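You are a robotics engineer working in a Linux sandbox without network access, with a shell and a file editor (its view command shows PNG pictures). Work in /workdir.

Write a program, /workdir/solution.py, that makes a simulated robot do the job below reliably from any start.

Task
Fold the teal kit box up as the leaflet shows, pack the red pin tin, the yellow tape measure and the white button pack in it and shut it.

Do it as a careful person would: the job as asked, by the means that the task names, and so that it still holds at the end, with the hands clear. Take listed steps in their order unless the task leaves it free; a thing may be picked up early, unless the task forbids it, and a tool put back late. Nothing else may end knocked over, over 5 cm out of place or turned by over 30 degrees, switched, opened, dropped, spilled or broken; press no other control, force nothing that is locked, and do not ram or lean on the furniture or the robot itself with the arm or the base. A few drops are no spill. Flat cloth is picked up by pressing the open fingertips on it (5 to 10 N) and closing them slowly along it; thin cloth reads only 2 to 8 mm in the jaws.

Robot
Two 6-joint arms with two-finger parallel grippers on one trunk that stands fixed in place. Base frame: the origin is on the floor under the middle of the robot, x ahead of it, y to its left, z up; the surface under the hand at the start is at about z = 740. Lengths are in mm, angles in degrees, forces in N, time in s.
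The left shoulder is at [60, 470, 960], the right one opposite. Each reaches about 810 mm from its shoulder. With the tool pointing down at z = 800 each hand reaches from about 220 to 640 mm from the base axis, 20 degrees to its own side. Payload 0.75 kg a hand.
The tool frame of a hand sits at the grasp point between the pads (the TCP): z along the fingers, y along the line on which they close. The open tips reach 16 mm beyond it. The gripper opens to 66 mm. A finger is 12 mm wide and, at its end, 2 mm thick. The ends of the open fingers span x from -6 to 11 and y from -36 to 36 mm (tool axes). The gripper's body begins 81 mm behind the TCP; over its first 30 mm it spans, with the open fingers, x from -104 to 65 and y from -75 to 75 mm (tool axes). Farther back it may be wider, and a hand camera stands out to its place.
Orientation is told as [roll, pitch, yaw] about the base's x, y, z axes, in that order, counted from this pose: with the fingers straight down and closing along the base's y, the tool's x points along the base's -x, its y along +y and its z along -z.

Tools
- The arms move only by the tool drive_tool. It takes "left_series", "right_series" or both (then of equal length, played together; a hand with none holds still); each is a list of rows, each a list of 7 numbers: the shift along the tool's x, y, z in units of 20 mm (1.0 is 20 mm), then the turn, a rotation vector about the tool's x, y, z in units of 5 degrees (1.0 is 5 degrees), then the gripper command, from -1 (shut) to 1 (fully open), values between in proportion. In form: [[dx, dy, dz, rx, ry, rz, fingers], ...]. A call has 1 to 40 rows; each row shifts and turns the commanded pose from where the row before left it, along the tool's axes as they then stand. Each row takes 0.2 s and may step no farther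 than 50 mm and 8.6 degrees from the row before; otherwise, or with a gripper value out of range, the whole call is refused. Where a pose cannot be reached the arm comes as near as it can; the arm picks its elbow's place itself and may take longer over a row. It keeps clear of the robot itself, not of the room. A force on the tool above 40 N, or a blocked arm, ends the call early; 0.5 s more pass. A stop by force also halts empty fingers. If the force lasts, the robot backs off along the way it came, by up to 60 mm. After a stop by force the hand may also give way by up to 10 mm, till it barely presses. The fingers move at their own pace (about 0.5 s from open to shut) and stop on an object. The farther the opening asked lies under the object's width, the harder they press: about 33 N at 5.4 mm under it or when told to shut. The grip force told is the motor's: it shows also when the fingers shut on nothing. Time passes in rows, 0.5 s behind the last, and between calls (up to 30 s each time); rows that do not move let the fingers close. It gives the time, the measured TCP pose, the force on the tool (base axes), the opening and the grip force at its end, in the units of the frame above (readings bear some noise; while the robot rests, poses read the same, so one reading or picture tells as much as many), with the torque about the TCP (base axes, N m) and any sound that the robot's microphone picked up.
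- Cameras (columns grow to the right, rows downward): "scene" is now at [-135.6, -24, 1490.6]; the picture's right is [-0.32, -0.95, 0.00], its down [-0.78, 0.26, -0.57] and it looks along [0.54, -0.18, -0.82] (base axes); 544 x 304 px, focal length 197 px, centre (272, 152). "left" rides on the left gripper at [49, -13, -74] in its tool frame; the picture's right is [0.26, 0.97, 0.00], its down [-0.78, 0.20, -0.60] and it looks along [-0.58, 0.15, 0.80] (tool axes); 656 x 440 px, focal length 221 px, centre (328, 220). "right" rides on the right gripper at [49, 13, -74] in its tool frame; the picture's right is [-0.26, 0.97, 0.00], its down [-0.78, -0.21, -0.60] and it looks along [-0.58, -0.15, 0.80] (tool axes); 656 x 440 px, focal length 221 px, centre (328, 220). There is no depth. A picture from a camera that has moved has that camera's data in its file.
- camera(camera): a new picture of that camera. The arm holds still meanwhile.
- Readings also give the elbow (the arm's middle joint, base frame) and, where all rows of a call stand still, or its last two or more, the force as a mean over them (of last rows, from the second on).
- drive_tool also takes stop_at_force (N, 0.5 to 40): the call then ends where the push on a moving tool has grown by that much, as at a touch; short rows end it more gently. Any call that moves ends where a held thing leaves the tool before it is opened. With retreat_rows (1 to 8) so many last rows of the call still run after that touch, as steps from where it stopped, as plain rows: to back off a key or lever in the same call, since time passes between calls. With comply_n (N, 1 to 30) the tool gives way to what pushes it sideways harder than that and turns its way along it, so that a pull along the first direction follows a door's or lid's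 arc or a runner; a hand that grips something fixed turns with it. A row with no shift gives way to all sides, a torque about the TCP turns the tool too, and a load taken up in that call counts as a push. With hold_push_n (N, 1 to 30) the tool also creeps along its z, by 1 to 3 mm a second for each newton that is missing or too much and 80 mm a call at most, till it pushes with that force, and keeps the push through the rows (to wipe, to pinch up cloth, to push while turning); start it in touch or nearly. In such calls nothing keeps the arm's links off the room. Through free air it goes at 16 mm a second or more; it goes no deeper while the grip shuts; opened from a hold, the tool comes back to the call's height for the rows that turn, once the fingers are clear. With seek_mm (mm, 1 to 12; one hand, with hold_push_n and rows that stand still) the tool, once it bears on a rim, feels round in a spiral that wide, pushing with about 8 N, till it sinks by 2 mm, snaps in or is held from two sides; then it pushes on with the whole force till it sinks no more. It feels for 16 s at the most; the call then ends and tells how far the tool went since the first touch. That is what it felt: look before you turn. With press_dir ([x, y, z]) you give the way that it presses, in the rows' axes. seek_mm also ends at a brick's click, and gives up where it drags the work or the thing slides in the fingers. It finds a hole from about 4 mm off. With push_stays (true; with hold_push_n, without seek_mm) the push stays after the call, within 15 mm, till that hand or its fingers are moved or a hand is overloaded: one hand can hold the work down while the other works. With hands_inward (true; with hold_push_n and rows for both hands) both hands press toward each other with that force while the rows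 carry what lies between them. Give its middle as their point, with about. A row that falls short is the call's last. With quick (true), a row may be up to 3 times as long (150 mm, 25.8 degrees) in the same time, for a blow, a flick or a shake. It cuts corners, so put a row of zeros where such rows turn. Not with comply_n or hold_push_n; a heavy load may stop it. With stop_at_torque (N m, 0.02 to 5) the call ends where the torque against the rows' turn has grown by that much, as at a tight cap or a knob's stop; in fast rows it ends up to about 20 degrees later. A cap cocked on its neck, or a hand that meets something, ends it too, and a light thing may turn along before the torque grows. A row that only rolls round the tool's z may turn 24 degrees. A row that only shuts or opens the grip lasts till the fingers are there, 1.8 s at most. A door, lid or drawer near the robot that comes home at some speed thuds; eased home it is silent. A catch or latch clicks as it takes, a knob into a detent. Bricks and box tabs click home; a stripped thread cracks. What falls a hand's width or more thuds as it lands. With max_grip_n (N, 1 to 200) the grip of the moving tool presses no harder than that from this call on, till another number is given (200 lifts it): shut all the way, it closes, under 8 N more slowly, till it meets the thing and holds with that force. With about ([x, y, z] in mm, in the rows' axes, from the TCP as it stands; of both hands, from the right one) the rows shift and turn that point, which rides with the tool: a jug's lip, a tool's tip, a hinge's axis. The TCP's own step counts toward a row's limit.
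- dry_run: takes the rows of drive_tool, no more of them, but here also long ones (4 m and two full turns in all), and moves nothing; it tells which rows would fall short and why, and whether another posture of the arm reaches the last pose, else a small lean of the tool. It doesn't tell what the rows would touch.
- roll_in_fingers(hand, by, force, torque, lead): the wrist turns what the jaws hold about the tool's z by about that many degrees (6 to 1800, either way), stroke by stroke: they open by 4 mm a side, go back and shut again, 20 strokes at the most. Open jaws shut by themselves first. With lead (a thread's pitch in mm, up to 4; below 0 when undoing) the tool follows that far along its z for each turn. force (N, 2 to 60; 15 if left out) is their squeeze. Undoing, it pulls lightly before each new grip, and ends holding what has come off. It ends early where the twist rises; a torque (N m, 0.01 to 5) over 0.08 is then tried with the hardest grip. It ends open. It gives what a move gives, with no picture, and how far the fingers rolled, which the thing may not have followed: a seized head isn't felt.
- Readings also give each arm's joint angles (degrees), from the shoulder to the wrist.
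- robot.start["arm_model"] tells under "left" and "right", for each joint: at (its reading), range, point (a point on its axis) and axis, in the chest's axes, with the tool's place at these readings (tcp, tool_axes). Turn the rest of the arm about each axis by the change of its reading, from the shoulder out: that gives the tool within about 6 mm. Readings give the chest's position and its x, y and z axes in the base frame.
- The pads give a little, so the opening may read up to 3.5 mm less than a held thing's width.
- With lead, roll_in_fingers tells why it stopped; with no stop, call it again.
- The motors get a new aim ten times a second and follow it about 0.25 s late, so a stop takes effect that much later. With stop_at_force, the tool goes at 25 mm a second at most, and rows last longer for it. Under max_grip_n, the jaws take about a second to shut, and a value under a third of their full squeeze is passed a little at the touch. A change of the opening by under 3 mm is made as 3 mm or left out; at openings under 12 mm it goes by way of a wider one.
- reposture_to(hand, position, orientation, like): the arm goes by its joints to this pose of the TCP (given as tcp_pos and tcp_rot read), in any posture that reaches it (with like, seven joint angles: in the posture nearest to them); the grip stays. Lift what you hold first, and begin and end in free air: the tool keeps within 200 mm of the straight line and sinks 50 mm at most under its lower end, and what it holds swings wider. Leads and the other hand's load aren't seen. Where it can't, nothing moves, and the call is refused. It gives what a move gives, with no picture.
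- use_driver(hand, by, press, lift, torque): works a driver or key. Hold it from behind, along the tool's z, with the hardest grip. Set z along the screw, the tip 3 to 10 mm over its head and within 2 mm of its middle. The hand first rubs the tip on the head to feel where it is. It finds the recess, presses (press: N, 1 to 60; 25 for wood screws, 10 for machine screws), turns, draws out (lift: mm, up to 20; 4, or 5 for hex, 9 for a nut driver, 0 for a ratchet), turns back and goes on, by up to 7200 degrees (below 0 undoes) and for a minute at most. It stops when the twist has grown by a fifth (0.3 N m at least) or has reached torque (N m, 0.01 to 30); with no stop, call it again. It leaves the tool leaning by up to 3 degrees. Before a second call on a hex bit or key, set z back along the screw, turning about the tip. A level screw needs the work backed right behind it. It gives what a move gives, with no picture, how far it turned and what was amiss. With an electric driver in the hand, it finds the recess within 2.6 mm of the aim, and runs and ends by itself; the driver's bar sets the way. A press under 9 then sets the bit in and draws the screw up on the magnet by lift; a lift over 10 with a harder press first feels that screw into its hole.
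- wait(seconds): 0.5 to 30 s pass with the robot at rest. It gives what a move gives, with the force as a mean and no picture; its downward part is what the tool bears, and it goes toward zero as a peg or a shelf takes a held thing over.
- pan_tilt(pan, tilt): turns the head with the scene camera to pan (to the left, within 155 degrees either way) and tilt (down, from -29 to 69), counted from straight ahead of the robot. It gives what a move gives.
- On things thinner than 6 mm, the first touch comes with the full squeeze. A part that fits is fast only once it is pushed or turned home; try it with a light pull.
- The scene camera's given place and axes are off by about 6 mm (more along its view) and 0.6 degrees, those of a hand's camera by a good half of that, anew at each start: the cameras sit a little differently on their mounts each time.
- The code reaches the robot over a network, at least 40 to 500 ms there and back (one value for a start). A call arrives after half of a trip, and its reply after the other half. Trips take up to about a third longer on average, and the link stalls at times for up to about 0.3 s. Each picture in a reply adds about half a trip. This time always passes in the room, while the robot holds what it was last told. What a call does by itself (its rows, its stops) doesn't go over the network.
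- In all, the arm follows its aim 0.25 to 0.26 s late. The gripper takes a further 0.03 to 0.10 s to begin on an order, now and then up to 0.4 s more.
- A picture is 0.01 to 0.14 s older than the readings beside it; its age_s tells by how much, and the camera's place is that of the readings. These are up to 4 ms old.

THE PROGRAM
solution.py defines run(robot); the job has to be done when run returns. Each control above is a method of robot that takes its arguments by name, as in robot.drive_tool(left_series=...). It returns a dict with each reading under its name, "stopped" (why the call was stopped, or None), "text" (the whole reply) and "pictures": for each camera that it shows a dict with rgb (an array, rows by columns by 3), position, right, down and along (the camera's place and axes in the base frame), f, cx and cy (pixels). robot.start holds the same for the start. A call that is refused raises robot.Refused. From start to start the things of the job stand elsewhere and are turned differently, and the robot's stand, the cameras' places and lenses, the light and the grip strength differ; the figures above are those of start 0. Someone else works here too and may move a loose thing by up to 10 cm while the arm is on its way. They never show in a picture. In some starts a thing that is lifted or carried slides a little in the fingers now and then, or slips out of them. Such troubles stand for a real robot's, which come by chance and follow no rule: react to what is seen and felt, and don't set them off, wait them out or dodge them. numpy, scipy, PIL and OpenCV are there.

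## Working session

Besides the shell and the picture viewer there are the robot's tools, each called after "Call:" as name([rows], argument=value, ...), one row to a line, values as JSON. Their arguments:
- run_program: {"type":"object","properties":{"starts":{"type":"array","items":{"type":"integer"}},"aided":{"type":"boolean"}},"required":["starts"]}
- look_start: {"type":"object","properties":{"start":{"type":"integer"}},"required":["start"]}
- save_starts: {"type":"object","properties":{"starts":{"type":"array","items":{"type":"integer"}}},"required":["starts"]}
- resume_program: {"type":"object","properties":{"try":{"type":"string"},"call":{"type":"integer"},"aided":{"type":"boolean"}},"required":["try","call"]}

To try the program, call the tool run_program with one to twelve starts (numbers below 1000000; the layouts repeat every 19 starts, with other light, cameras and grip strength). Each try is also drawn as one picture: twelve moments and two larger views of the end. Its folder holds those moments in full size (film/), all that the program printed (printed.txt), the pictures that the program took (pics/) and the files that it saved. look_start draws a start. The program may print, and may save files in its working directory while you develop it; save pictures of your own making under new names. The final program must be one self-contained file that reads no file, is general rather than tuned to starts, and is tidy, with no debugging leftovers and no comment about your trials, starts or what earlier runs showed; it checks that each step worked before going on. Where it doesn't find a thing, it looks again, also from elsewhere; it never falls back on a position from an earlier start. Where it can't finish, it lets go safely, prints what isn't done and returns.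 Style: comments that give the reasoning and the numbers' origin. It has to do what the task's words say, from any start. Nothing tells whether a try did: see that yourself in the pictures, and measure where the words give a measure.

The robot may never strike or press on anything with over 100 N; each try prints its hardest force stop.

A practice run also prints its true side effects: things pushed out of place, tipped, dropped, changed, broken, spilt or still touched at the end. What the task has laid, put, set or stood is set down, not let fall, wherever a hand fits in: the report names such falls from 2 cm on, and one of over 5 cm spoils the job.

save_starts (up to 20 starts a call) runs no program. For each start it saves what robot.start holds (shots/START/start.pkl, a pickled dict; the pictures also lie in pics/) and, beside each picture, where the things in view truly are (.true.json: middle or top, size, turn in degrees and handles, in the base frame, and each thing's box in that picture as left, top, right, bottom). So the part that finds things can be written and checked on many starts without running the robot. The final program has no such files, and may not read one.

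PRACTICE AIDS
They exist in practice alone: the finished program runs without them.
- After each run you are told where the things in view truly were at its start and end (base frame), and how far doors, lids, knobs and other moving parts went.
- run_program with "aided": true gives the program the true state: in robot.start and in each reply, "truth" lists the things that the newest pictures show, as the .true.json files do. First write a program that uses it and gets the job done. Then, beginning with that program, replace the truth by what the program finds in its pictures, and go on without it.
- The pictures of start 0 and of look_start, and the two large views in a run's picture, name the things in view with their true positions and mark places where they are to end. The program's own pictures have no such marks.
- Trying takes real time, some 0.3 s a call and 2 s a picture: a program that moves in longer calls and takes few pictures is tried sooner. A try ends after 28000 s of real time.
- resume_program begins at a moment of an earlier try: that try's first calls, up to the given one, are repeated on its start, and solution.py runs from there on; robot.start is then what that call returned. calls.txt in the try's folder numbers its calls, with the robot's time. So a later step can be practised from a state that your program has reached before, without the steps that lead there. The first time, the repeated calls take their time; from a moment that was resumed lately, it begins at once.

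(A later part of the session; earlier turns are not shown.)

```bash
cd /workdir/dev; cat b_vision.py; cat d_1room.py
```

```text
# ---------------------------------------------------------------------------------------------
# Seeing. The box is found by fitting the edges of its model to the pictures.
# ---------------------------------------------------------------------------------------------
class View:
    """One picture, with the joint readings of the hand that took it (None for the scene camera)."""

    def __init__(self, name, picture, q=None, opening=None):
        self.name, self.q, self.opening = name, q, opening
        self.f, self.centre = picture['f'], vec(picture['cx'], picture['cy']) - 0.5
        self.given = (np.array(picture['position'], float),
                      np.array([picture['right'], picture['down'], picture['along']], float).T)
        self.rgb = np.asarray(picture['rgb'], np.float32)
        self.height, self.width = self.rgb.shape[:2]
        smooth = cv2.GaussianBlur(self.rgb, (0, 0), 1.0)
        # Teal lacks red. The ratio tells card from table in any light; the difference places an edge.
        self.excess = self.rgb[..., 1:].mean(2) - self.rgb[..., 0]
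        self.bright = self.rgb.max(2)
        self.teal = (smooth[..., 1:].mean(2) + 12) / (smooth[..., 0] + 12) > 1.32
        self.dark = (smooth.max(2) < 72) & ~self.teal

    def project(self, camera, points):
        local = (points - camera[0]) @ camera[1]
        return self.f * local[..., :2] / np.maximum(local[..., 2:], 1.0) + self.centre

    def depth(self, camera, points):
        return (points - camera[0]) @ camera[1][:, 2]

    def on_plane(self, camera, pixels, z):
        rays = np.concatenate([(pixels - self.centre) / self.f, np.ones_like(pixels[..., :1])], -1) @ camera[1].T
        return camera[0] + rays * (z - camera[0][2]) / np.minimum(rays[..., 2:], -1e-3)

    def sample(self, image, pixels, outside=0.0):
        return map_coordinates(np.asarray(image, np.float32), [pixels[..., 1], pixels[..., 0]], order=1, cval=outside)

    def from_above(self, camera, image, z):
        """The image as a map of the plane at height z, on the cells of GRID; 0 where it isn't seen."""
        points = np.dstack([GRID, np.full(GRID.shape[:2], z)])
        return self.sample(image, self.project(camera, points)) * (self.depth(camera, points) > 20)

    def normals(self, camera, points, along, outward):
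        """Where points of an edge show, and the picture's direction across the edge to its outer side."""
        at = self.project(camera, points)
        tangent = self.project(camera, points + along) - at
        normal = tangent[:, ::-1] * [1, -1] / np.maximum(np.linalg.norm(tangent, axis=1, keepdims=True), 1e-6)
        side = np.sum((self.project(camera, points + outward) - at) * normal, axis=1, keepdims=True)
        return at, normal * np.where(side < 0, -1, 1)

    def steps(self, image, at, normal, reach, allowed):
        """Looks across an edge, within reach pixels, for the steepest fall of the image that
        allowed(pixels inside, pixels outside) admits. Gives its size and its place."""
        offsets = np.arange(-reach - 1.5, reach + 1.6, 0.5)
        line = at[:, None] + normal[:, None] * offsets[:, None]
        step = normal[:, None]
        fall = np.nan_to_num(self.sample(image, line - step, np.nan) - self.sample(image, line + step, np.nan))
        score = fall * allowed(line - 2.5 * step, line + 2.5 * step) * (1 - 0.4 * (offsets / (reach + 1.5)) ** 2)
        best = score[:, 3:-3].argmax(1)[:, None] + 3
        near = best + np.arange(-3, 4)
        weight = np.take_along_axis(fall, near, 1)
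        weight = np.maximum(weight - 0.4 * weight[:, 3:4], 0) + 1e-9
        shift = (weight * offsets[near]).sum(1) / weight.sum(1)
        return np.take_along_axis(score, best, 1)[:, 0], at + normal * shift[:, None]


CELL = 4.0
GRID = np.dstack(np.meshgrid(np.arange(-60, 900, CELL), np.arange(-640, 720, CELL), indexing='ij'))


def edge_samples(panel, spacing=4.0):
    """Points along a panel's outline, with the outward direction there, in the blank's frame."""
    points, outward = [], []
    for a, b in zip(panel.outline, np.roll(panel.outline, -1, 0)):
        length = np.linalg.norm(b - a)
        count = max(1, int((length - 4) / spacing))
        points += [[*(a + (b - a) * t), CARD / 2] for t in (2 + (np.arange(count) + 0.5) * (length - 4) / count) / length]
        outward += [[(b - a)[1] / length, (a - b)[0] / length, 0]] * count
    return np.array(points), np.array(outward)


EDGES = {name: edge_samples(panel) for name, panel in PANELS.items()}


def first_hit(box, origin, targets):
    """How far along the ray to each target (as a share of its length) the first panel is met."""
    nearest = np.full(len(targets), np.inf)
    for name, panel in PANELS.items():
        p, R = box.frame(name)
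        start, rays = (origin - p) @ R, (targets - origin) @ R
        sides = np.roll(panel.outline, -1, 0) - panel.outline
        inward = sides[:, ::-1] * [-1, 1]
        for height in (0, CARD):
            share = (height - start[2]) / np.where(np.abs(rays[:, 2]) < 1e-9, 1e-9, rays[:, 2])
            met = start[:2] + rays[:, :2] * share[:, None]
            inside = np.all(met @ inward.T >= np.sum(panel.outline * inward, axis=1), axis=1) & (share > 0)
            nearest = np.where(inside, np.minimum(nearest, share), nearest)
    return nearest


class Outline:
    """The edge points of a box's model that a camera should see, and where they should show."""

    def __init__(self, view, camera, box):
        names, flat, points, along, outward = [], [], [], [], []
        for name, (samples, out) in EDGES.items():
            p, R = box.frame(name)
            eye = (camera[0] - p) @ R - samples
            # Where the cut rim faces the camera the outline is the far face's edge, else the near one's.
            shown = samples + Z * (CARD / 2 * np.sign(eye[:, 2:]) * -np.sign(np.sum(eye * out, 1, keepdims=True)))
            names += [name] * len(samples)
            flat.append(shown)
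            points.append(p + shown @ R.T)
            along.append(np.cross(Z, out) @ R.T)
            outward.append((out + (shown - samples)) @ R.T)
        names, flat, points, along, outward = np.array(names), *map(np.vstack, (flat, points, along, outward))
        at, normal = view.normals(camera, points, along, outward)
        depth = view.depth(camera, points)
        keep = (depth > 25) & np.all((at > 3) & (at < [view.width - 4, view.height - 4]), axis=1)
        # A ray just outside the edge shows what lies behind it: nothing of the box, or a farther panel.
        beside = np.c_[(at + 2.5 * normal - view.centre) / view.f, np.ones(len(at))] * depth[:, None]
        behind = np.full(len(at), -np.inf)
        behind[keep] = (first_hit(box, camera[0], camera[0] + beside[keep] @ camera[1].T) - 1) * depth[keep]
        keep &= behind > 10
        self.names, self.flat, self.at, self.normal = names[keep], flat[keep], at[keep], normal[keep]
        self.against_room = np.isinf(behind[keep])


class Matches:
    """Edge points of the box's model, paired with the places where a picture shows them."""

    def __init__(self, view, camera, box, reach):
        outline = Outline(view, camera, box)

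        def card_to_room(inside, outside):
            # A dark neighbour may be a finger in front of the card, so such edges are left out.
            return view.sample(view.teal, inside) * (1 - view.sample(view.teal | view.dark, outside, 1))

        size, found = view.steps(view.excess, outline.at, outline.normal, reach, card_to_room)
        keep = (size > 10) & outline.against_room
        self.view, self.found, self.normal = view, found[keep], outline.normal[keep]
        self.names, self.flat = outline.names[keep], outline.flat[keep]
        self.groups = [(name, self.names == name) for name in set(self.names)]

    def misses(self, camera, box):
        points = np.zeros_like(self.flat)
        for name, rows in self.groups:
            p, R = box.frame(name)
            points[rows] = p + self.flat[rows] @ R.T
        return np.sum((self.view.project(camera, points) - self.found) * self.normal, axis=1)


def robust_fit(misses, spread, start, scale):
    """Least squares in which the pixel misses count less beyond scale, while each unknown is drawn
    to zero as its spread says. Gives the unknowns and their standard errors."""
    x = start.copy()
    for _ in range(4):
        miss = misses(x)
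        slopes = np.column_stack([(misses(x + 0.01 * step) - miss) / 0.01 for step in np.eye(len(x))])
        # Neighbouring edge points err together, so each counts as if it were good to 1.5 px only.
        weight = 1 / (1 + (miss / scale) ** 2) / max(1.5, scale) ** 2
        normal = (slopes.T * weight) @ slopes + np.diag(spread ** -2.0)
        step = np.linalg.solve(normal, (slopes.T * weight) @ miss + x / spread ** 2)
        x -= step
        if np.abs(step).max() < 0.02:
            break
    return x, np.sqrt(np.diag(np.linalg.inv(normal)))


def moved(camera, x):
    return camera[0] + x[:3], turn_by(x[3:6]) @ camera[1]


def search_blank(maps, yaws):
    """Slides the flat blank over a map that is positive on card and negative on bare table."""
    size, best = 181, (-np.inf, None)
    for yaw in yaws:
        box = Box(dict(x=0, y=0, yaw=yaw))
        shape = np.zeros((size, size), np.float32)
        for panel in PANELS.values():
            corners = np.array([box.at(u, v)[1::-1] for u, v in panel.outline]) / CELL + size // 2
            cv2.fillPoly(shape, [np.round(corners).astype(np.int32)], 1)
        shape -= (cv2.dilate(shape, np.ones((9, 9))) - shape) * 1.5
        score = cv2.filter2D(maps.astype(np.float32), -1, shape, borderType=cv2.BORDER_CONSTANT)
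        cell = np.unravel_index(score.argmax(), score.shape)
        if score[cell] > best[0]:
            best = (score[cell], Box(dict(x=GRID[cell][0], y=GRID[cell][1], yaw=yaw)))
    return best


def card_map(view, camera):
    return view.from_above(camera, view.teal * 1.0 - (~view.teal & ~view.dark), TABLE + CARD)


def finger_edges(opening):
    """Points on the outlines of both fingers near their ends (tool frame, measured on the gripper)."""
    lines = [((9.0, 0.1, 16.5), (-0.4, 0.0, 16.5), 0.2, 0.8, 6), ((-0.4, 0.0, 16.5), (-19.0, 5.1, -35), 0.04, 0.9, 16),
             ((9.0, 2.26, 17.2), (14.57, 13.72, -10), 0.06, 0.9, 14)]
    points, along, outward = [], [], []
    for s in (1, -1):
        for a, b, first, last, count in lines:
            a, b = [(vec(*end) + Y * opening / 2) * [1, s, 1] for end in (a, b)]
            on = a + (b - a) * np.linspace(first, last, count)[:, None]
            points.append(on)
            along.append(np.tile(unit(b - a), (count, 1)))
            outward.append((on - vec(0, s * (opening / 2 + 3), 0)) / 20)
    return map(np.vstack, (points, along, outward))


def find_mount(views):
    """How a hand's camera sits on its mount, from where the open fingers show in its pictures."""
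    hand = views[0].name
    points, along, outward = finger_edges(views[0].opening)

    def mount(shift):
        return Calibration(hand, np.r_[np.zeros(9), shift, np.zeros(3)]).mount()

    # The fingers stand still in the picture while the room moves, so the brightest of all views is clean.
    light = np.log(np.max([view.bright for view in views], axis=0) + 30)
    view = views[0]
    _, normal = view.normals(mount(np.zeros(3)), points, along, outward)
    span = np.arange(-8, 8.1, 1.0)
    shifts = np.stack(np.meshgrid(span, span, span), -1).reshape(-1, 1, 3)
    at = view.project(mount(np.zeros(3)), points - shifts)
    contrast = np.clip(view.sample(light, at + 2 * normal) - view.sample(light, at - 2 * normal), 0, 0.6)
    shift = shifts[contrast.sum(1).argmax(), 0]
    for reach in (3, 2):
        size, found = view.steps(-np.exp(light), view.project(mount(shift), points), normal, reach, lambda *_: 1)
        good = size > 15
        shift, _ = robust_fit(lambda x: 4 * np.sum(((view.project(mount(x), points) - found) * normal)[good], 1),
                              np.full(3, 3.0), shift, 2.0)
    return shift


def place_camera(view, camera, box):
    """Where a camera truly is, as the flat blank shows it, starting from a rough place."""
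    _, seen = search_blank(card_map(view, camera), box['yaw'] + np.arange(-10, 10.1, 2.5))
    turn = box.R @ seen.R.T
    start = np.r_[box.origin + turn @ (camera[0] - seen.origin) - camera[0], turn_of(turn)]
    best = None
    for x in (start, np.zeros(6)):
        for reach in (16, 12, 8, 5, 3, 2):
            matches = Matches(view, moved(camera, x), box, reach)
            x, _ = robust_fit(lambda x: matches.misses(moved(camera, x), box), np.r_[[12.0] * 3, [3.5] * 3], x, reach / 3)
        count = np.sum(np.abs(matches.misses(moved(camera, x), box)) < 0.7)
        if best is None or count > best[0]:
            best = (count, matches)
    return best


def calibrate(views, box):
    """Finds both arms' calibrations and the flat blank's place from pictures of the blank."""
    mounts = {hand: find_mount([view for view in views if view.name == hand]) for hand in HANDS}
    base = {hand: np.r_[np.zeros(9), mounts[hand], np.zeros(3)] for hand in HANDS}
    spread = Calibration.SPREAD.copy()
    spread[9:12] = 0.35

    def unpack(x):
        cals = {hand: Calibration(hand, base[hand] + x[15 * i:15 * i + 15]) for i, hand in enumerate(HANDS)}
        cameras = [cals[view.name].camera(view.q) if view.name in cals else moved(view.given, x[30:36])
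                   for view in views]
        return cals, cameras, box.but({key: box[key] + d for key, d in zip(('x', 'y', 'yaw'), x[36:])})

    def misses(x):
        _, cameras, placed = unpack(x)
        return np.concatenate([m.misses(camera, placed) for m, camera in zip(matches, cameras)])

    spread = np.r_[spread, spread, [5.0] * 3, [0.5] * 3, 30, 30, 10]
    x = np.zeros(39)
    matches = [place_camera(view, camera, box)[1] for view, camera in zip(views, unpack(x)[1])]
    for scale in (20, 8, 3):
        x, _ = robust_fit(misses, spread, x, scale)
    for reach in (5, 3, 2):
        _, cameras, placed = unpack(x)
        matches = [Matches(view, camera, placed, reach) for view, camera in zip(views, cameras)]
        x, _ = robust_fit(misses, spread, x, reach / 3)
    cals, cameras, placed = unpack(x)
    return cals, x[30:36], placed, [m.misses(camera, placed) for m, camera in zip(matches, cameras)]


# ---------------------------------------------------------------------------------------------
# Keeping clear. The hand is a few blocks in the tool frame, as (x, |y|, distance behind the tips).
# ---------------------------------------------------------------------------------------------
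HAND_BLOCKS = np.array([[[-30, -1, 97], [31, 75, 141]],      # the rail of the fingers
                        [[28, -1, 81], [61, 34, 108]],       # the hand camera
                        [[-108, -1, 111], [-28, 23, 158]],   # the housing opposite to it
                        [[-36, -1, 141], [32, 34, 240]]],    # the wrist
                       float)
BLOCK_POINTS = np.array([(x, y, -back) for low, high in HAND_BLOCKS for x in (low[0], high[0])
                         for y in (-high[1], 0, high[1]) for back in (low[2], high[2])])
# The robot stops a hand that, by its own readings, comes nearer to its deck than this x, below this height.
DECK_EDGE, DECK_TOP = 177.0, 885.0


def block_gap(points, low, high):
    """The least distance of some points from a block; below 0 if one is inside."""
    beyond = np.maximum(low - points, points - high)
    return (np.linalg.norm(np.maximum(beyond, 0), axis=1) + np.minimum(beyond.max(1), 0)).min(initial=np.inf)


def hand_gap(pose, points):
    """How far the nearest of some points is from a hand. A finger is a wedge 51 mm long."""
    local = (points - pose.p) @ pose.R * [1, 1, -1]
    local[:, 1] = np.abs(local[:, 1])
    k = np.clip(local[:, 2:], 0, 51)
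    finger = (vec(-4.7, pose.opening / 2, 0) + k * [-0.37, 0.1, 0], vec(4.7, pose.opening / 2 + 2.3, 97) + k * [0.41, 0.42, 0])
    return min(block_gap(local, low, high) for low, high in (finger, *HAND_BLOCKS))


def hand_points(pose):
    """The corners of a hand's blocks and of its fingers' broad ends, and last its two tips."""
    y = pose.opening / 2
    fingers = [(x, s * (y + 24), -51) for x in (-24, 26) for s in (1, -1)] + [(0, y + 2, 0), (0, -y - 2, 0)]
    return pose.p + np.vstack([BLOCK_POINTS, fingers]) @ pose.R.T


def hands_gap(a, b):
    """The margin between two hands; the robot itself keeps them some 15 mm apart."""
    return min(hand_gap(a, hand_points(b)), hand_gap(b, hand_points(a))) - 20


def box_points(box, without=()):
    """Points along the edges of the box's panels."""
    frames = [(box.frame(name), EDGES[name][0]) for name in PANELS if name not in without]
    return np.vstack([p + points @ R.T for (p, R), points in frames])


def raised(box, without=()):
    points = box_points(box, without)
    return points[points[:, 2] > TABLE + 8]


class Leaflet:
    """It stands on a foot line 420 mm long, is 265 mm high and leans back by 30 degrees."""

    def __init__(self, foot, yaw):
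        self.foot, self.R = vec(foot[0], foot[1], TABLE), rot(Z, yaw)
        up = np.linspace(0, 1, 30)[:, None]
        rims = [up * [153, 0, 265] + [0, s * 210, 0] for s in (1, -1)] + [(2 * up - 1) * [0, 210, 0] + [153, 0, 265]]
        self.rim = self.foot + np.vstack(rims) @ self.R.T

    def gap(self, points):
        local = (points - self.foot) @ self.R
        local[:, 0] = local[:, 0] * np.cos(np.radians(30)) - local[:, 2] / 2
        return block_gap(local, vec(0, -210, -50), vec(400, 210, 265))


class Board:
    """The notions board, 100 by 270 mm, taken as high as the things on it."""

    def __init__(self, centre, yaw):
        self.centre, self.R = vec(centre[0], centre[1], TABLE), rot(Z, yaw)

    def gap(self, points):
        return block_gap((points - self.centre) @ self.R, vec(-50, -135, -50), vec(50, 135, 31))


class Room:
    """The robot among the things on the table: what leaves room, and how a hand gets somewhere."""
    PARK = {hand: Pose((330, 560 * s, 1000), aim(-20 * s, 80), FULL_OPENING) for hand, s in SIDE.items()}

    def __init__(self, body):
        self.body, self.arms = body, body.arms
        self.box = self.leaflet = self.board = None

    def margin(self, hand, pose, points):
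        """The least margin (mm) that a pose leaves to the joints' limits, the furnishings and some points."""
        arm = self.arms[hand]
        q = arm.cal.joints(pose.p, pose.R)
        if q is None:
            return -100.0
        # A joint's degree counts as 3 mm; 4 degrees stay in hand for sag and pressing.
        reach = 3 * (np.minimum(q - JOINT_RANGE[:, 0], JOINT_RANGE[:, 1] - q).min() - 4)
        if reach < -12:
            return reach
        p, R, joints = chain(hand, q + arm.lag[:, 0] + arm.give(q, pose))
        corners = hand_points(pose)
        both = np.vstack([corners + 10 * X, hand_points(pose.but(p=p + R @ TIP, R=R))])
        deck = np.maximum(both[:, 0] - DECK_EDGE, both[:, 2] - DECK_TOP).min()
        points = np.vstack([points, self.leaflet.rim])
        elbow, wrist = joints[2][0], joints[3][0]
        along = np.clip((points - wrist) @ (elbow - wrist) / FOREARM ** 2, 0, 1)
        forearm = np.linalg.norm(points - wrist - along[:, None] * (elbow - wrist), axis=1).min() - 40
        return min(reach, deck, forearm, corners[:-2, 2].min() - TABLE, hand_gap(pose, points),
                   self.leaflet.gap(corners), self.board.gap(corners[:-2]))

    def lying_margin(self, box):
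        """The margin that the box itself leaves to the leaflet and the board."""
        points = box_points(box)[::3]
        return min(self.leaflet.gap(points), self.board.gap(points))

    def route(self, hand, pose):
        """Poses that lead up, over and down to a pose, by the lowest way that is clear."""
        arm, points, other = self.arms[hand], raised(self.box), self.arms[HANDS[hand == 'left']].goal
        start, best = arm.goal.but(push=0 * Z, twist=0 * Z), None

        def margin(at):
            return min(self.margin(hand, at, points), hands_gap(at, other), hand_points(at)[:, 2].min() - TABLE)

        enough = min(15, margin(start), margin(pose)) - 2
        for height in (0, 820, 870, 930, 1010, 1080):
            ends = [end.shifted(max(height - end.p[2], 0) * Z) for end in (start, pose)]
            q = [arm.joints(end) for end in ends]
            if q[0] is None or q[1] is None:
                continue
            count = max(ends[0].steps_to(ends[1], 20), int(np.abs(q[1] - q[0]).max() / 6) + 1)
            over = [Pose(*arm.cal.tip(q[0] + (q[1] - q[0]) * t), start.opening + (pose.opening - start.opening) * t)
                    for t in np.linspace(0, 1, count + 1)]
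            worst = min(map(margin, over + [start.toward(ends[0], 0.5), pose.toward(ends[1], 0.5)]))
            if best is None or worst > best[0]:
                best = (worst, over + [pose])
            if worst >= enough:
                break
        if best is None or best[0] < min(enough, 0) - 8:
            raise Failed(f'there is no clear way for the {hand} hand')
        return best[1]

    def go(self, hand, pose, within=None):
        if not self.body.fly(hand, *self.route(hand, pose), step=30, within=within):
            raise Failed(f'the {hand} hand was stopped on its way')

    def park(self, hand):
        if np.linalg.norm(self.arms[hand].goal.p - self.PARK[hand].p) > 5:
            self.go(hand, self.PARK[hand])


def touching(point, R, opening=0.0, push=(0, 0, 0)):
    """The pose in which the lower corner of the fingertips rests on a point."""
    return Pose(point - R[:, 0] * np.clip(-8 * R[2, 0], -1, 1) * 4.7, R, opening, push)


def facing(hand, point):
    """The heading from a hand's shoulder to a point."""
    return np.degrees(np.arctan2(*(point - shoulder(hand))[1::-1]))
```

```bash
cd /workdir/dev; cat d_2place.py d_3stroke.py d_4tray.py
```

```text
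# ---------------------------------------------------------------------------------------------
# Placing the box. The strip between the deck and the leaflet is hardly wider than the blank, so
# before a step the box is slid, if need be, to the nearest place that leaves room for that step.
# ---------------------------------------------------------------------------------------------
# Fingers hold on card about twice as well as card holds on the table (0.8 against 0.4).
TABLE_FRICTION, SLIDING_PRESS = 0.4, 9.0


class Placer(Room):
    def handles(self, hand, boxes):
        """Where a hand can press on the box at each of its placings: margin and poses."""
        box = boxes[0]
        if hand == 'left':
            spots = [(u, v) for v in (200, 150, 250) for u in (0, 45, -45)]
        else:
            spots = [(u, v) for v in ((-105,) if box['front'] < 3 else ()) + (-30, 20) for u in (0, 45, -45)]
        points, best = [raised(placed) for placed in boxes], (-np.inf, None)
        for u, v in spots:
            for elevation in (85, 72, 58, 46):
                R = aim(facing(hand, box.at(u, v)), elevation)
                poses = [touching(placed.at(u, v, CARD), R, 0, -SLIDING_PRESS * Z) for placed in boxes]
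                margin = min(self.margin(hand, poses[i], points[i]) for i in (0, -1))
                if margin > best[0]:
                    best = (margin, poses)
                if margin > 10:
                    return best
        return best

    def slide_path(self, target):
        """Placings that lead from the box's to the target, past the leaflet and the board: margin and list."""
        keys = ('x', 'y', 'yaw')
        a, b = (np.array([box[key] for key in keys]) for box in (self.box, target))
        near = min(a[0], b[0])
        best, allowed = (-np.inf, None), min(self.lying_margin(self.box), self.lying_margin(target), 5) - 2
        for via in (a, vec(near, b[1], a[2]), vec(near, a[1], b[2]), vec(near, max(a[1], b[1]), max(a[2], b[2]))):
            path = [a]
            for end in (via, b):
                count = int(np.ceil(np.linalg.norm((end - path[-1]) * [1, 1, 4]) / 6))
                path += list(np.linspace(path[-1], end, count + 1)[1:])
            boxes = [self.box.but(dict(zip(keys, placing))) for placing in path]
            margin = min(map(self.lying_margin, boxes[::2])) - allowed
            if margin > best[0]:
                best = (margin, boxes)
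            if margin >= 0:
                break
        return best

    def slide(self, target):
        """Both hands press on the box and take it to the target."""
        boxes = self.slide_path(target)[1]
        paths = {hand: self.handles(hand, boxes)[1] for hand in HANDS}
        for hand in HANDS:
            self.go(hand, paths[hand][0].but(push=0 * Z).shifted(12 * Z), within=2)
        self.body.play({hand: self.body.path(hand, [path[0].but(push=0 * Z), path[0]], 3) for hand, path in paths.items()})
        pulling = {}
        for hand, path in paths.items():
            ways = [(b.p - a.p) / max(np.linalg.norm(b.p - a.p), 2) for a, b in zip(path, path[1:])]
            pulling[hand] = [pose.but(push=pose.push + way * TABLE_FRICTION * SLIDING_PRESS) for pose, way in zip(path[1:], ways)]
        self.body.play(pulling)
        # The arms are soft, so they are led on by what they still lack.
        for _ in range(3):
            lack = {hand: (paths[hand][-1].p - self.arms[hand].pose.p) * [1, 1, 0] for hand in HANDS}
            log('   lack', lack)
            if max(map(np.linalg.norm, lack.values())) < 2.5:
                break
            self.body.play({hand: self.body.path(hand, [self.arms[hand].goal.shifted(lack[hand])], 3) for hand in HANDS})
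        ends = {hand: paths[hand][-1].but(p=self.arms[hand].pose.p) for hand in HANDS}
        self.body.play({hand: self.body.path(hand, [end, end.but(push=0 * Z), end.but(push=0 * Z).shifted(25 * Z)], 5)
                        for hand, end in ends.items()})
        self.box = target

    def best_place(self, need):
        """The nearest placing of the box at which need(box) and the box itself leave a margin."""
        box = self.box
        grid = np.stack(np.meshgrid(np.arange(270, 470, 6.0), np.arange(-20, 381, 20.0), np.arange(-35, 26, 5.0)), -1).reshape(-1, 3)
        # The table ends 375 mm before the leaflet. A square box near the middle suits the later steps best.
        grid = grid[grid[:, 0] >= min(box['x'], self.leaflet.foot[0] - 240)]
        cost = (np.linalg.norm((grid - [box['x'], box['y'], box['yaw']]) * [1, 1, 4], axis=1)
                + 0.6 * np.linalg.norm((grid - [380, 110, 0]) * [0.3, 1, 4], axis=1))
        best = (-np.inf, None)
        for (x, y, yaw), price in zip(grid[cost.argsort()], np.sort(cost)):
            # Margins count up to 12 mm, and each mm of margin is worth 25 mm of sliding.
            if 12 - price / 25 <= best[0]:
                break
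            target, worth = box.but(dict(x=x, y=y, yaw=yaw)), 12 - price / 25
            for measure in (self.lying_margin, need, lambda b: min(self.handles(hand, [box, b])[0] for hand in HANDS) + 6,
                            lambda b: 12 + 2 * self.slide_path(b)[0]):
                worth = min(worth, measure(target) - price / 25)
                if worth <= max(best[0], -10 - price / 25):
                    break
            else:
                best = (worth, target)
        return best[1]

    def make_room(self, need):
        """Slides the box until need(box), the margin of the next step, is not below zero."""
        for attempt in range(5):
            if need(self.box) >= 0:
                return
            t0 = time.time()
            target = self.best_place(need)
            if target is None:
                break
            log('SLIDE', round(need(self.box)), 'to', target['x'], target['y'], target['yaw'], 'need', round(need(target)), 'lying', round(self.lying_margin(target)), 'cpu', round(time.time() - t0, 1))
            self.slide(target)
            self.observe()
        if need(self.box) < -4:
            raise Failed('there is no room on the table for the next step')


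# ---------------------------------------------------------------------------------------------
# Folding a flap with one hand. One fingertip pins the card just inside the crease, the other takes
# the flap's edge, and the hand leans over about the first; so the blank is not pushed about.
# ---------------------------------------------------------------------------------------------
# A crease that was bent to an angle springs back to SET_SHARE of what lay beyond SET_FROM degrees.
SET_SHARE, SET_FROM = 0.6, 14.0
# A crease's spring (N mm for each degree and each mm of its length).
CREASE_STIFFNESS = 0.047
# At a greater lean the rail of the fingers would come down on the card.
MOST_LEAN = 50.0


def bend_for(angle):
    return angle / SET_SHARE + SET_FROM


def flap_length(name):
    panel = PANELS[name]
    return np.max((PANELS['inner' if name == 'top' else name].outline - panel.crease[:2]) @ panel.outward[:2])


def opening_for(bend, lean, inset, length):
    """The opening at which the outer finger holds a flap at an angle, by its face or else by its tip."""
    c, s = np.cos(np.radians(lean)), np.sin(np.radians(lean))
    crease = vec(inset * c - CARD / 2 * s, -inset * s - CARD / 2 * c)
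    along = vec(np.cos(np.radians(bend - lean)), np.sin(np.radians(bend - lean)))
    root = crease + CARD / 2 * vec(along[1], -along[0])
    edge = root + length * along
    tip = root + along * min(length, -root[1] / max(along[1], 0.01))
    return max(edge[0] - 0.1 * edge[1], tip[0])


class Stroke:
    """One stroke on a flap, at a place along its crease."""

    def __init__(self, box, name, along, heading):
        panel = PANELS[name]
        self.length, self.set = flap_length(name), max(box[name], 0.0)
        self.stiffness = CREASE_STIFFNESS * np.ptp(panel.outline @ panel.axis[:2])
        self.outward, self.axis = box.R @ panel.outward, box.R @ panel.axis
        self.crease = box.at(*(panel.crease + along * panel.axis)[:2], CARD)
        self.upright = aim(box['yaw'] + heading, 90)
        sin, cos = np.sin(np.radians(self.set)), np.cos(np.radians(self.set))
        # The outer tip has to come down beyond the flap's edge, which is less sure when it is raised.
        span = self.length * cos + 4 + 4 * sin
        # A flap that lies flat is held by friction alone; then the inner tip is safest in the crease.
        self.flat = self.set < 17
        self.inset = 4 if self.flat else min(FULL_OPENING - span, 42)
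        self.opening = min(self.inset + span + 1, FULL_OPENING)
        self.lean = np.interp(self.inset, [26, 42], [MOST_LEAN, 42])
        self.caught = self.length * sin
        self.start = self.pose(-np.degrees(CARD / self.opening), self.opening, 0)

    def pose(self, lean, opening, press, bend=0.0):
        turn = rot(self.axis, lean)
        half = turn @ self.outward * opening / 2
        spring = max(bend - max(self.set, SET_SHARE * (bend - SET_FROM)), 0)
        return Pose(self.crease - self.inset * self.outward + half, turn @ self.upright, opening, -press * Z,
                    np.cross(half, press * Z) + self.axis * self.stiffness * spring)

    def holding(self, lean, bend, press):
        return self.pose(lean, opening_for(bend, lean, self.inset, self.length), press, bend)

    def carried(self, lean):
        """The flap's angle at a lean, while its edge sticks to the finger where it was caught."""
        sine = (self.caught + self.inset * np.sin(np.radians(lean))) / self.length
        return max(self.set, lean + min(np.degrees(np.arcsin(min(sine, 1))), 60))

    def key_poses(self):
        end = max(self.carried(self.lean), 140 * (self.set > 33))
        return [self.pose(-3 * self.flat, self.opening, 20), self.holding(self.lean, self.carried(self.lean), 16),
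                self.holding(self.lean, end, 14)]


# Where along its crease a flap may be taken, and the headings of the hand that close across it.
GRIPS = {'far': ((0, 55, -55), (-90,)), 'near': ((0, 55, -55), (-90,)), 'far wing': ((-205, -240), (-90,)),
         'near wing': ((205, 240), (-90,)), 'tuck': ((0, 40, -40), (0,)), 'inner': ((0, 50, -50), (0,)), 'top': ((0, 50, -50), (0,))}


class Folder(Placer):
    def best_stroke(self, box, name):
        points = raised(box, [other for other, panel in PANELS.items() if name in (other, panel.parent)])
        best = (-np.inf, None)
        for along in GRIPS[name][0]:
            stroke, margin = Stroke(box, name, along, GRIPS[name][1][0]), np.inf
            for pose in stroke.key_poses():
                margin = min(margin, self.margin('left', pose, points))
                if margin < max(best[0], -30):
                    break
            if margin > best[0]:
                best = (margin, stroke)
            if margin > 6:
                break
        return best

    def stroke(self, name, bend, dwell=0, cap=18):
        body, h = self.body, 'left'
        self.make_room(lambda box: self.best_stroke(box, name)[0])
        self.park('right')
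        margin, st = self.best_stroke(self.box, name)
        log('STROKE', name, 'from', round(self.box[name]), 'inset', round(st.inset), 'room', round(margin))
        self.go(h, st.start.shifted((st.caught + 15) * Z), within=1.2)
        if st.caught > 10:
            body.fly(h, st.start.shifted(10 * Z), step=10, within=1.5)
        leans, lean, reached, folding = np.linspace(0, st.lean, 11), st.lean, st.carried(st.lean), []
        if st.flat:
            body.move(h, st.start, st.pose(-3, st.opening, 20), step=3)
            path = [st.holding(-2.5, st.set, 20)] * 6 + [st.holding(l, st.carried(l), 20 - l / 8) for l in leans]
            body.play({h: [p.but(opening=30) for p in path]}, max_grip_n=10); probe(body, h, st, name, f'lift {reached:.0f}'); log('    ', body.robot.brief())
        else:
            body.move(h, st.start, st.pose(0, st.opening, 16), step=3)
            path = [st.holding(l, st.carried(l), 16 - l / 25) for l in leans]
            body.move(h, *[p.but(opening=p.opening + 1) for p in path], step=12, max_grip_n=18); probe(body, h, st, name, f'lean {reached:.0f} w={path[-1].opening:.1f}')
            if st.set > 33:
                folding = [st.holding(lean, b, 14) for b in np.arange(bend, reached, -6)[::-1]]
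                body.play({h: body.path(h, folding, 10) + folding[-1:] * 3}, max_grip_n=cap); probe(body, h, st, name, f'fold {bend:.0f} w={folding[-1].opening:.1f}')
                while dwell > 0:
                    body.robot.wait(seconds=min(dwell, 30)); dwell -= 30; log('    ', body.robot.brief())
                st.set = SET_SHARE * (bend - SET_FROM)
        w = st.holding(lean, reached, 0).opening
        back = [st.pose(lean, w, 5)] if folding else []
        body.move(h, *back, st.pose(lean - 22, min(66, w + 6), 6), st.pose(lean - 32, min(66, w + 14), 0), st.pose(8, st.opening, 0).shifted(8 * Z), step=10)
        body.fly(h, st.pose(5, 66, 0).shifted(80 * Z))
        self.observe(h)

    def fold(self, name, want, bend):
        for _ in range(8):
            before = self.box[name]
            if before > want:
                return
            self.stroke(name, bend)


# ---------------------------------------------------------------------------------------------
# The ears and the front wall: one hand holds the floor down while the other folds.
# ---------------------------------------------------------------------------------------------
HOLDING_PRESS = 17.0
EARS = ('far back ear', 'near back ear', 'far front ear', 'near front ear')


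def crease_moment(name, now, bend):
    """What it takes (N mm) to bend a crease that rests at one angle to another."""
    panel = PANELS[name]
    return CREASE_STIFFNESS * np.ptp(panel.outline @ panel.axis[:2]) * max(bend - max(now, SET_SHARE * (bend - SET_FROM)), 0)


def ear_poses(box, name, angles, elevation=55, spin=0):
    """The open hand straddles an ear's end, and the tip of its outer finger takes the ear round. It pushes
    low down and far out: a push at the rim would fold the side, on which the ear hangs, instead."""
    panel, lever, poses = PANELS[name], 47.0, []
    s, t = np.sign(panel.outline[0])
    for angle in angles:
        bent = box.but({name: angle, panel.parent: np.interp(angle, [30, 90], [box[panel.parent], 87])})
        outside = -bent.frame(name)[1][:, 2]
        R = aim(box['yaw'] - 90 * t + s * t * np.interp(angle, [60, 135], [0, 35]), elevation, spin)
        finger, upper = R[:, 1] * np.sign(R[:, 1] @ box.R[:, 0] * s), R[:, 0] * np.sign(R[2, 0])
        tip = bent.at(s * np.interp(angle, [0, 60, 140], [107, 113, 102]), t * (EAR_CREASE + lever), 0, name) - 4.7 * upper
        opening = np.interp(angle, [15, 90], [40, 16])
        poses.append(Pose(tip - finger * opening / 2, R, opening, -outside * crease_moment(name, box[name], angle) / lever - Z * np.interp(angle, [60, 100], [0, 2])))
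    return poses


def front_poses(box, u, tilt, steps):
    """The right hand's upper finger takes the inner wall up, over and down. Its lower finger comes
    to lie against the front wall on the way, so that the two end by pinching the double wall."""
    V, start, poses = box.R[:, 1], box['inner'], []
    for step in steps:
        def at(*values):
            return np.interp(step, np.arange(7), values)
        front = at(box['front'], max(box['front'], 30), 60, 90, 90, 90, 90)
        top = max(box['top'], at(0, 14, 22, 35, 60, 80, 90))
        inner = max(start, at(start, start + 14, start + 22, 52, 60, 72, 90))
        bent, elevation = box.but(dict(front=front, top=top, inner=inner)), at(56, 56, 56, 56, 74, 88, 90)
        R = rot(V, tilt) @ aim(box['yaw'] + 90, elevation, -90)
        across = R[:, 1] * np.sign(R[:, 1] @ V)
        # The rim rides 12 mm up the finger's back, which is 23 degrees steeper than the hand, till the wall is steeper still.
        slope = np.radians(max(elevation + 23, front + top + inner))
        tip = bent.at(u, INNER_END, 0, 'inner') - 12 * (np.sin(slope) * Z - np.cos(slope) * V) - at(2, 2, 2, 1, 0, 0, 0) * across
        local = box.local(tip)
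        opening = min((local[2] - 5) / max(across[2], 0.01), 56) if step < 3 else (local[1] + HALF_DEPTH + CARD / 2) / (across @ V)
        push = at(2, 3, 4, 4, 4, 3, 0) * V - at(0, -1, 2, 6, 6, 4, 2) * Z
        poses.append(Pose(tip - across * max(opening, 0) / 2, R, max(opening, 0), push))
    return poses


class Tray(Folder):
    def best_hold(self, hand, box, spots, points, others):
        """How a hand can press on the floor, clear of some points and of the other hand's poses."""
        best = (-np.inf, None)
        for u, v in spots:
            for elevation, spin in ((70, 0), (58, 0), (80, 0), (66, 90), (66, -90), (48, 0)):
                point = box.at(u, v, CARD)
                pose = touching(point, aim(facing(hand, point), elevation, spin), 0, -HOLDING_PRESS * Z)
                margin = self.margin(hand, pose, points)
                if margin > best[0]:
                    margin = min(margin, *(hands_gap(pose, other) for other in others))
                if margin > best[0]:
                    best = (margin, pose)
                if margin > 8:
                    return best
        return best

    def hold(self, hand, pose):
        free = pose.but(push=0 * Z)
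        self.go(hand, free.shifted(12 * Z), within=2)
        self.body.move(hand, free, pose, step=4)

    def let_go(self, hand):
        arm = self.arms[hand]
        free = arm.pose.but(opening=arm.goal.opening)
        self.body.move(hand, free.but(push=arm.goal.push / 2), free, free.shifted(20 * Z), step=6)

    def best_ear(self, box, name):
        """Margin, the pushing hand and its tilt, and the holding hand and its pose."""
        u, v = np.sign(PANELS[name].outline[0])
        pusher, holder = HANDS if v > 0 else HANDS[::-1]
        points, best = raised(box, [name, PANELS[name].parent]), (-np.inf,)
        for tilt in (12, 24):
            poses = ear_poses(box, name, tilt, (min(box[name], 60) - 15, 45, 95, 150))
            margin = min(self.margin(pusher, pose, points) for pose in poses)
            if margin > max(best[0], -10):
                spots = [(-u * across, -v * along) for along in (30, 52, 5) for across in (20, 50, -15)]
                room, hold = self.best_hold(holder, box, spots, raised(box), poses)
                if min(margin, room) > best[0]:
                    best = (min(margin, room), pusher, tilt, holder, hold)
            if best[0] > 8:
                break
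        return best

    def push_ear(self, name, bend):
        self.make_room(lambda box: self.best_ear(box, name)[0])
        margin, pusher, tilt, holder, hold = self.best_ear(self.box, name)
        log('EAR', name, 'from', round(self.box[name]), 'margin', round(margin), 'hold', self.box.local(hold.p), 'el', round(np.degrees(np.arcsin(-hold.R[2, 2]))), 'tilt', tilt)
        now = self.box[name]
        poses = ear_poses(self.box, name, tilt, np.linspace(now - 15, bend, 24))
        self.park(holder) if hands_gap(self.arms[holder].goal, poses[0].shifted(60 * Z)) < 10 else None
        self.go(pusher, poses[0].shifted(55 * Z))
        self.hold(holder, hold)
        self.body.fly(pusher, poses[0], step=10, within=2)
        self.body.move(pusher, *poses[:8], step=12); say(self.body, pusher, 'third', self.box)
        self.body.move(pusher, *poses[8:16], step=12); say(self.body, pusher, 'mid', self.box)
        self.body.move(pusher, *poses[16:], poses[-1], step=6); say(self.body, pusher, 'end', self.box)
        back = ear_poses(self.box.but({name: SET_SHARE * (bend - SET_FROM)}), name, tilt, np.linspace(bend, 65, 8))
        self.body.move(pusher, *back, back[-1].shifted(60 * Z), step=10)
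        self.let_go(holder)
        self.observe(pusher, holder)

    def best_front(self, box):
        points, best = raised(box, ['front', 'top', 'inner']), (-np.inf,)
        for tilt in (0, -10, -20):
            poses = front_poses(box, 0, tilt, (0, 2, 3, 4, 5, 6))
            margin = min(self.margin('right', pose, points[points[:, 2] > TABLE + 60]) for pose in poses)
            if margin > best[0]:
                spots = [(u, v) for v in (20, 40, 55, 100) for u in (0, 40, -40)]
                room, hold = self.best_hold('left', box, spots, points, poses)
                if min(margin, room) > best[0]:
                    best = (min(margin, room), tilt, hold)
            if best[0] > 8:
                break
        return best

    def roll_front(self):
        self.make_room(lambda box: self.best_front(box)[0])
        margin, tilt, hold = self.best_front(self.box)
        log('FRONT margin', round(margin), 'tilt', tilt, 'hold', self.box.local(hold.p))
        body, poses = self.body, front_poses(self.box, 0, tilt, np.linspace(0, 6, 37))
        first = poses[0].but(push=0 * Z).shifted(-12 * self.box.R[:, 1])
        self.go('right', first.shifted(30 * Z))
        self.hold('left', hold)
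        body.fly('right', first, step=10, within=2); body.look('scene'); body.look('left')
        body.heard = ''
        for i in range(0, 36, 3):
            body.move('right', *poses[i:i + 4], step=6, max_grip_n=30); say(body, 'right', f'{i / 6 + .5} w={poses[i + 3].opening:.0f}', self.box)
            if i % 6 == 3: body.look('left')
        body.play({'right': [poses[-1].but(opening=0)] * 5}, max_grip_n=200); say(body, 'right', 'pinch', self.box); body.look('left')
        loose = self.arms['right'].pose.but(opening=30)
        body.move('right', loose, loose, loose.shifted(70 * Z), step=8)
        self.let_go('left')
        self.observe('right', 'left')
```

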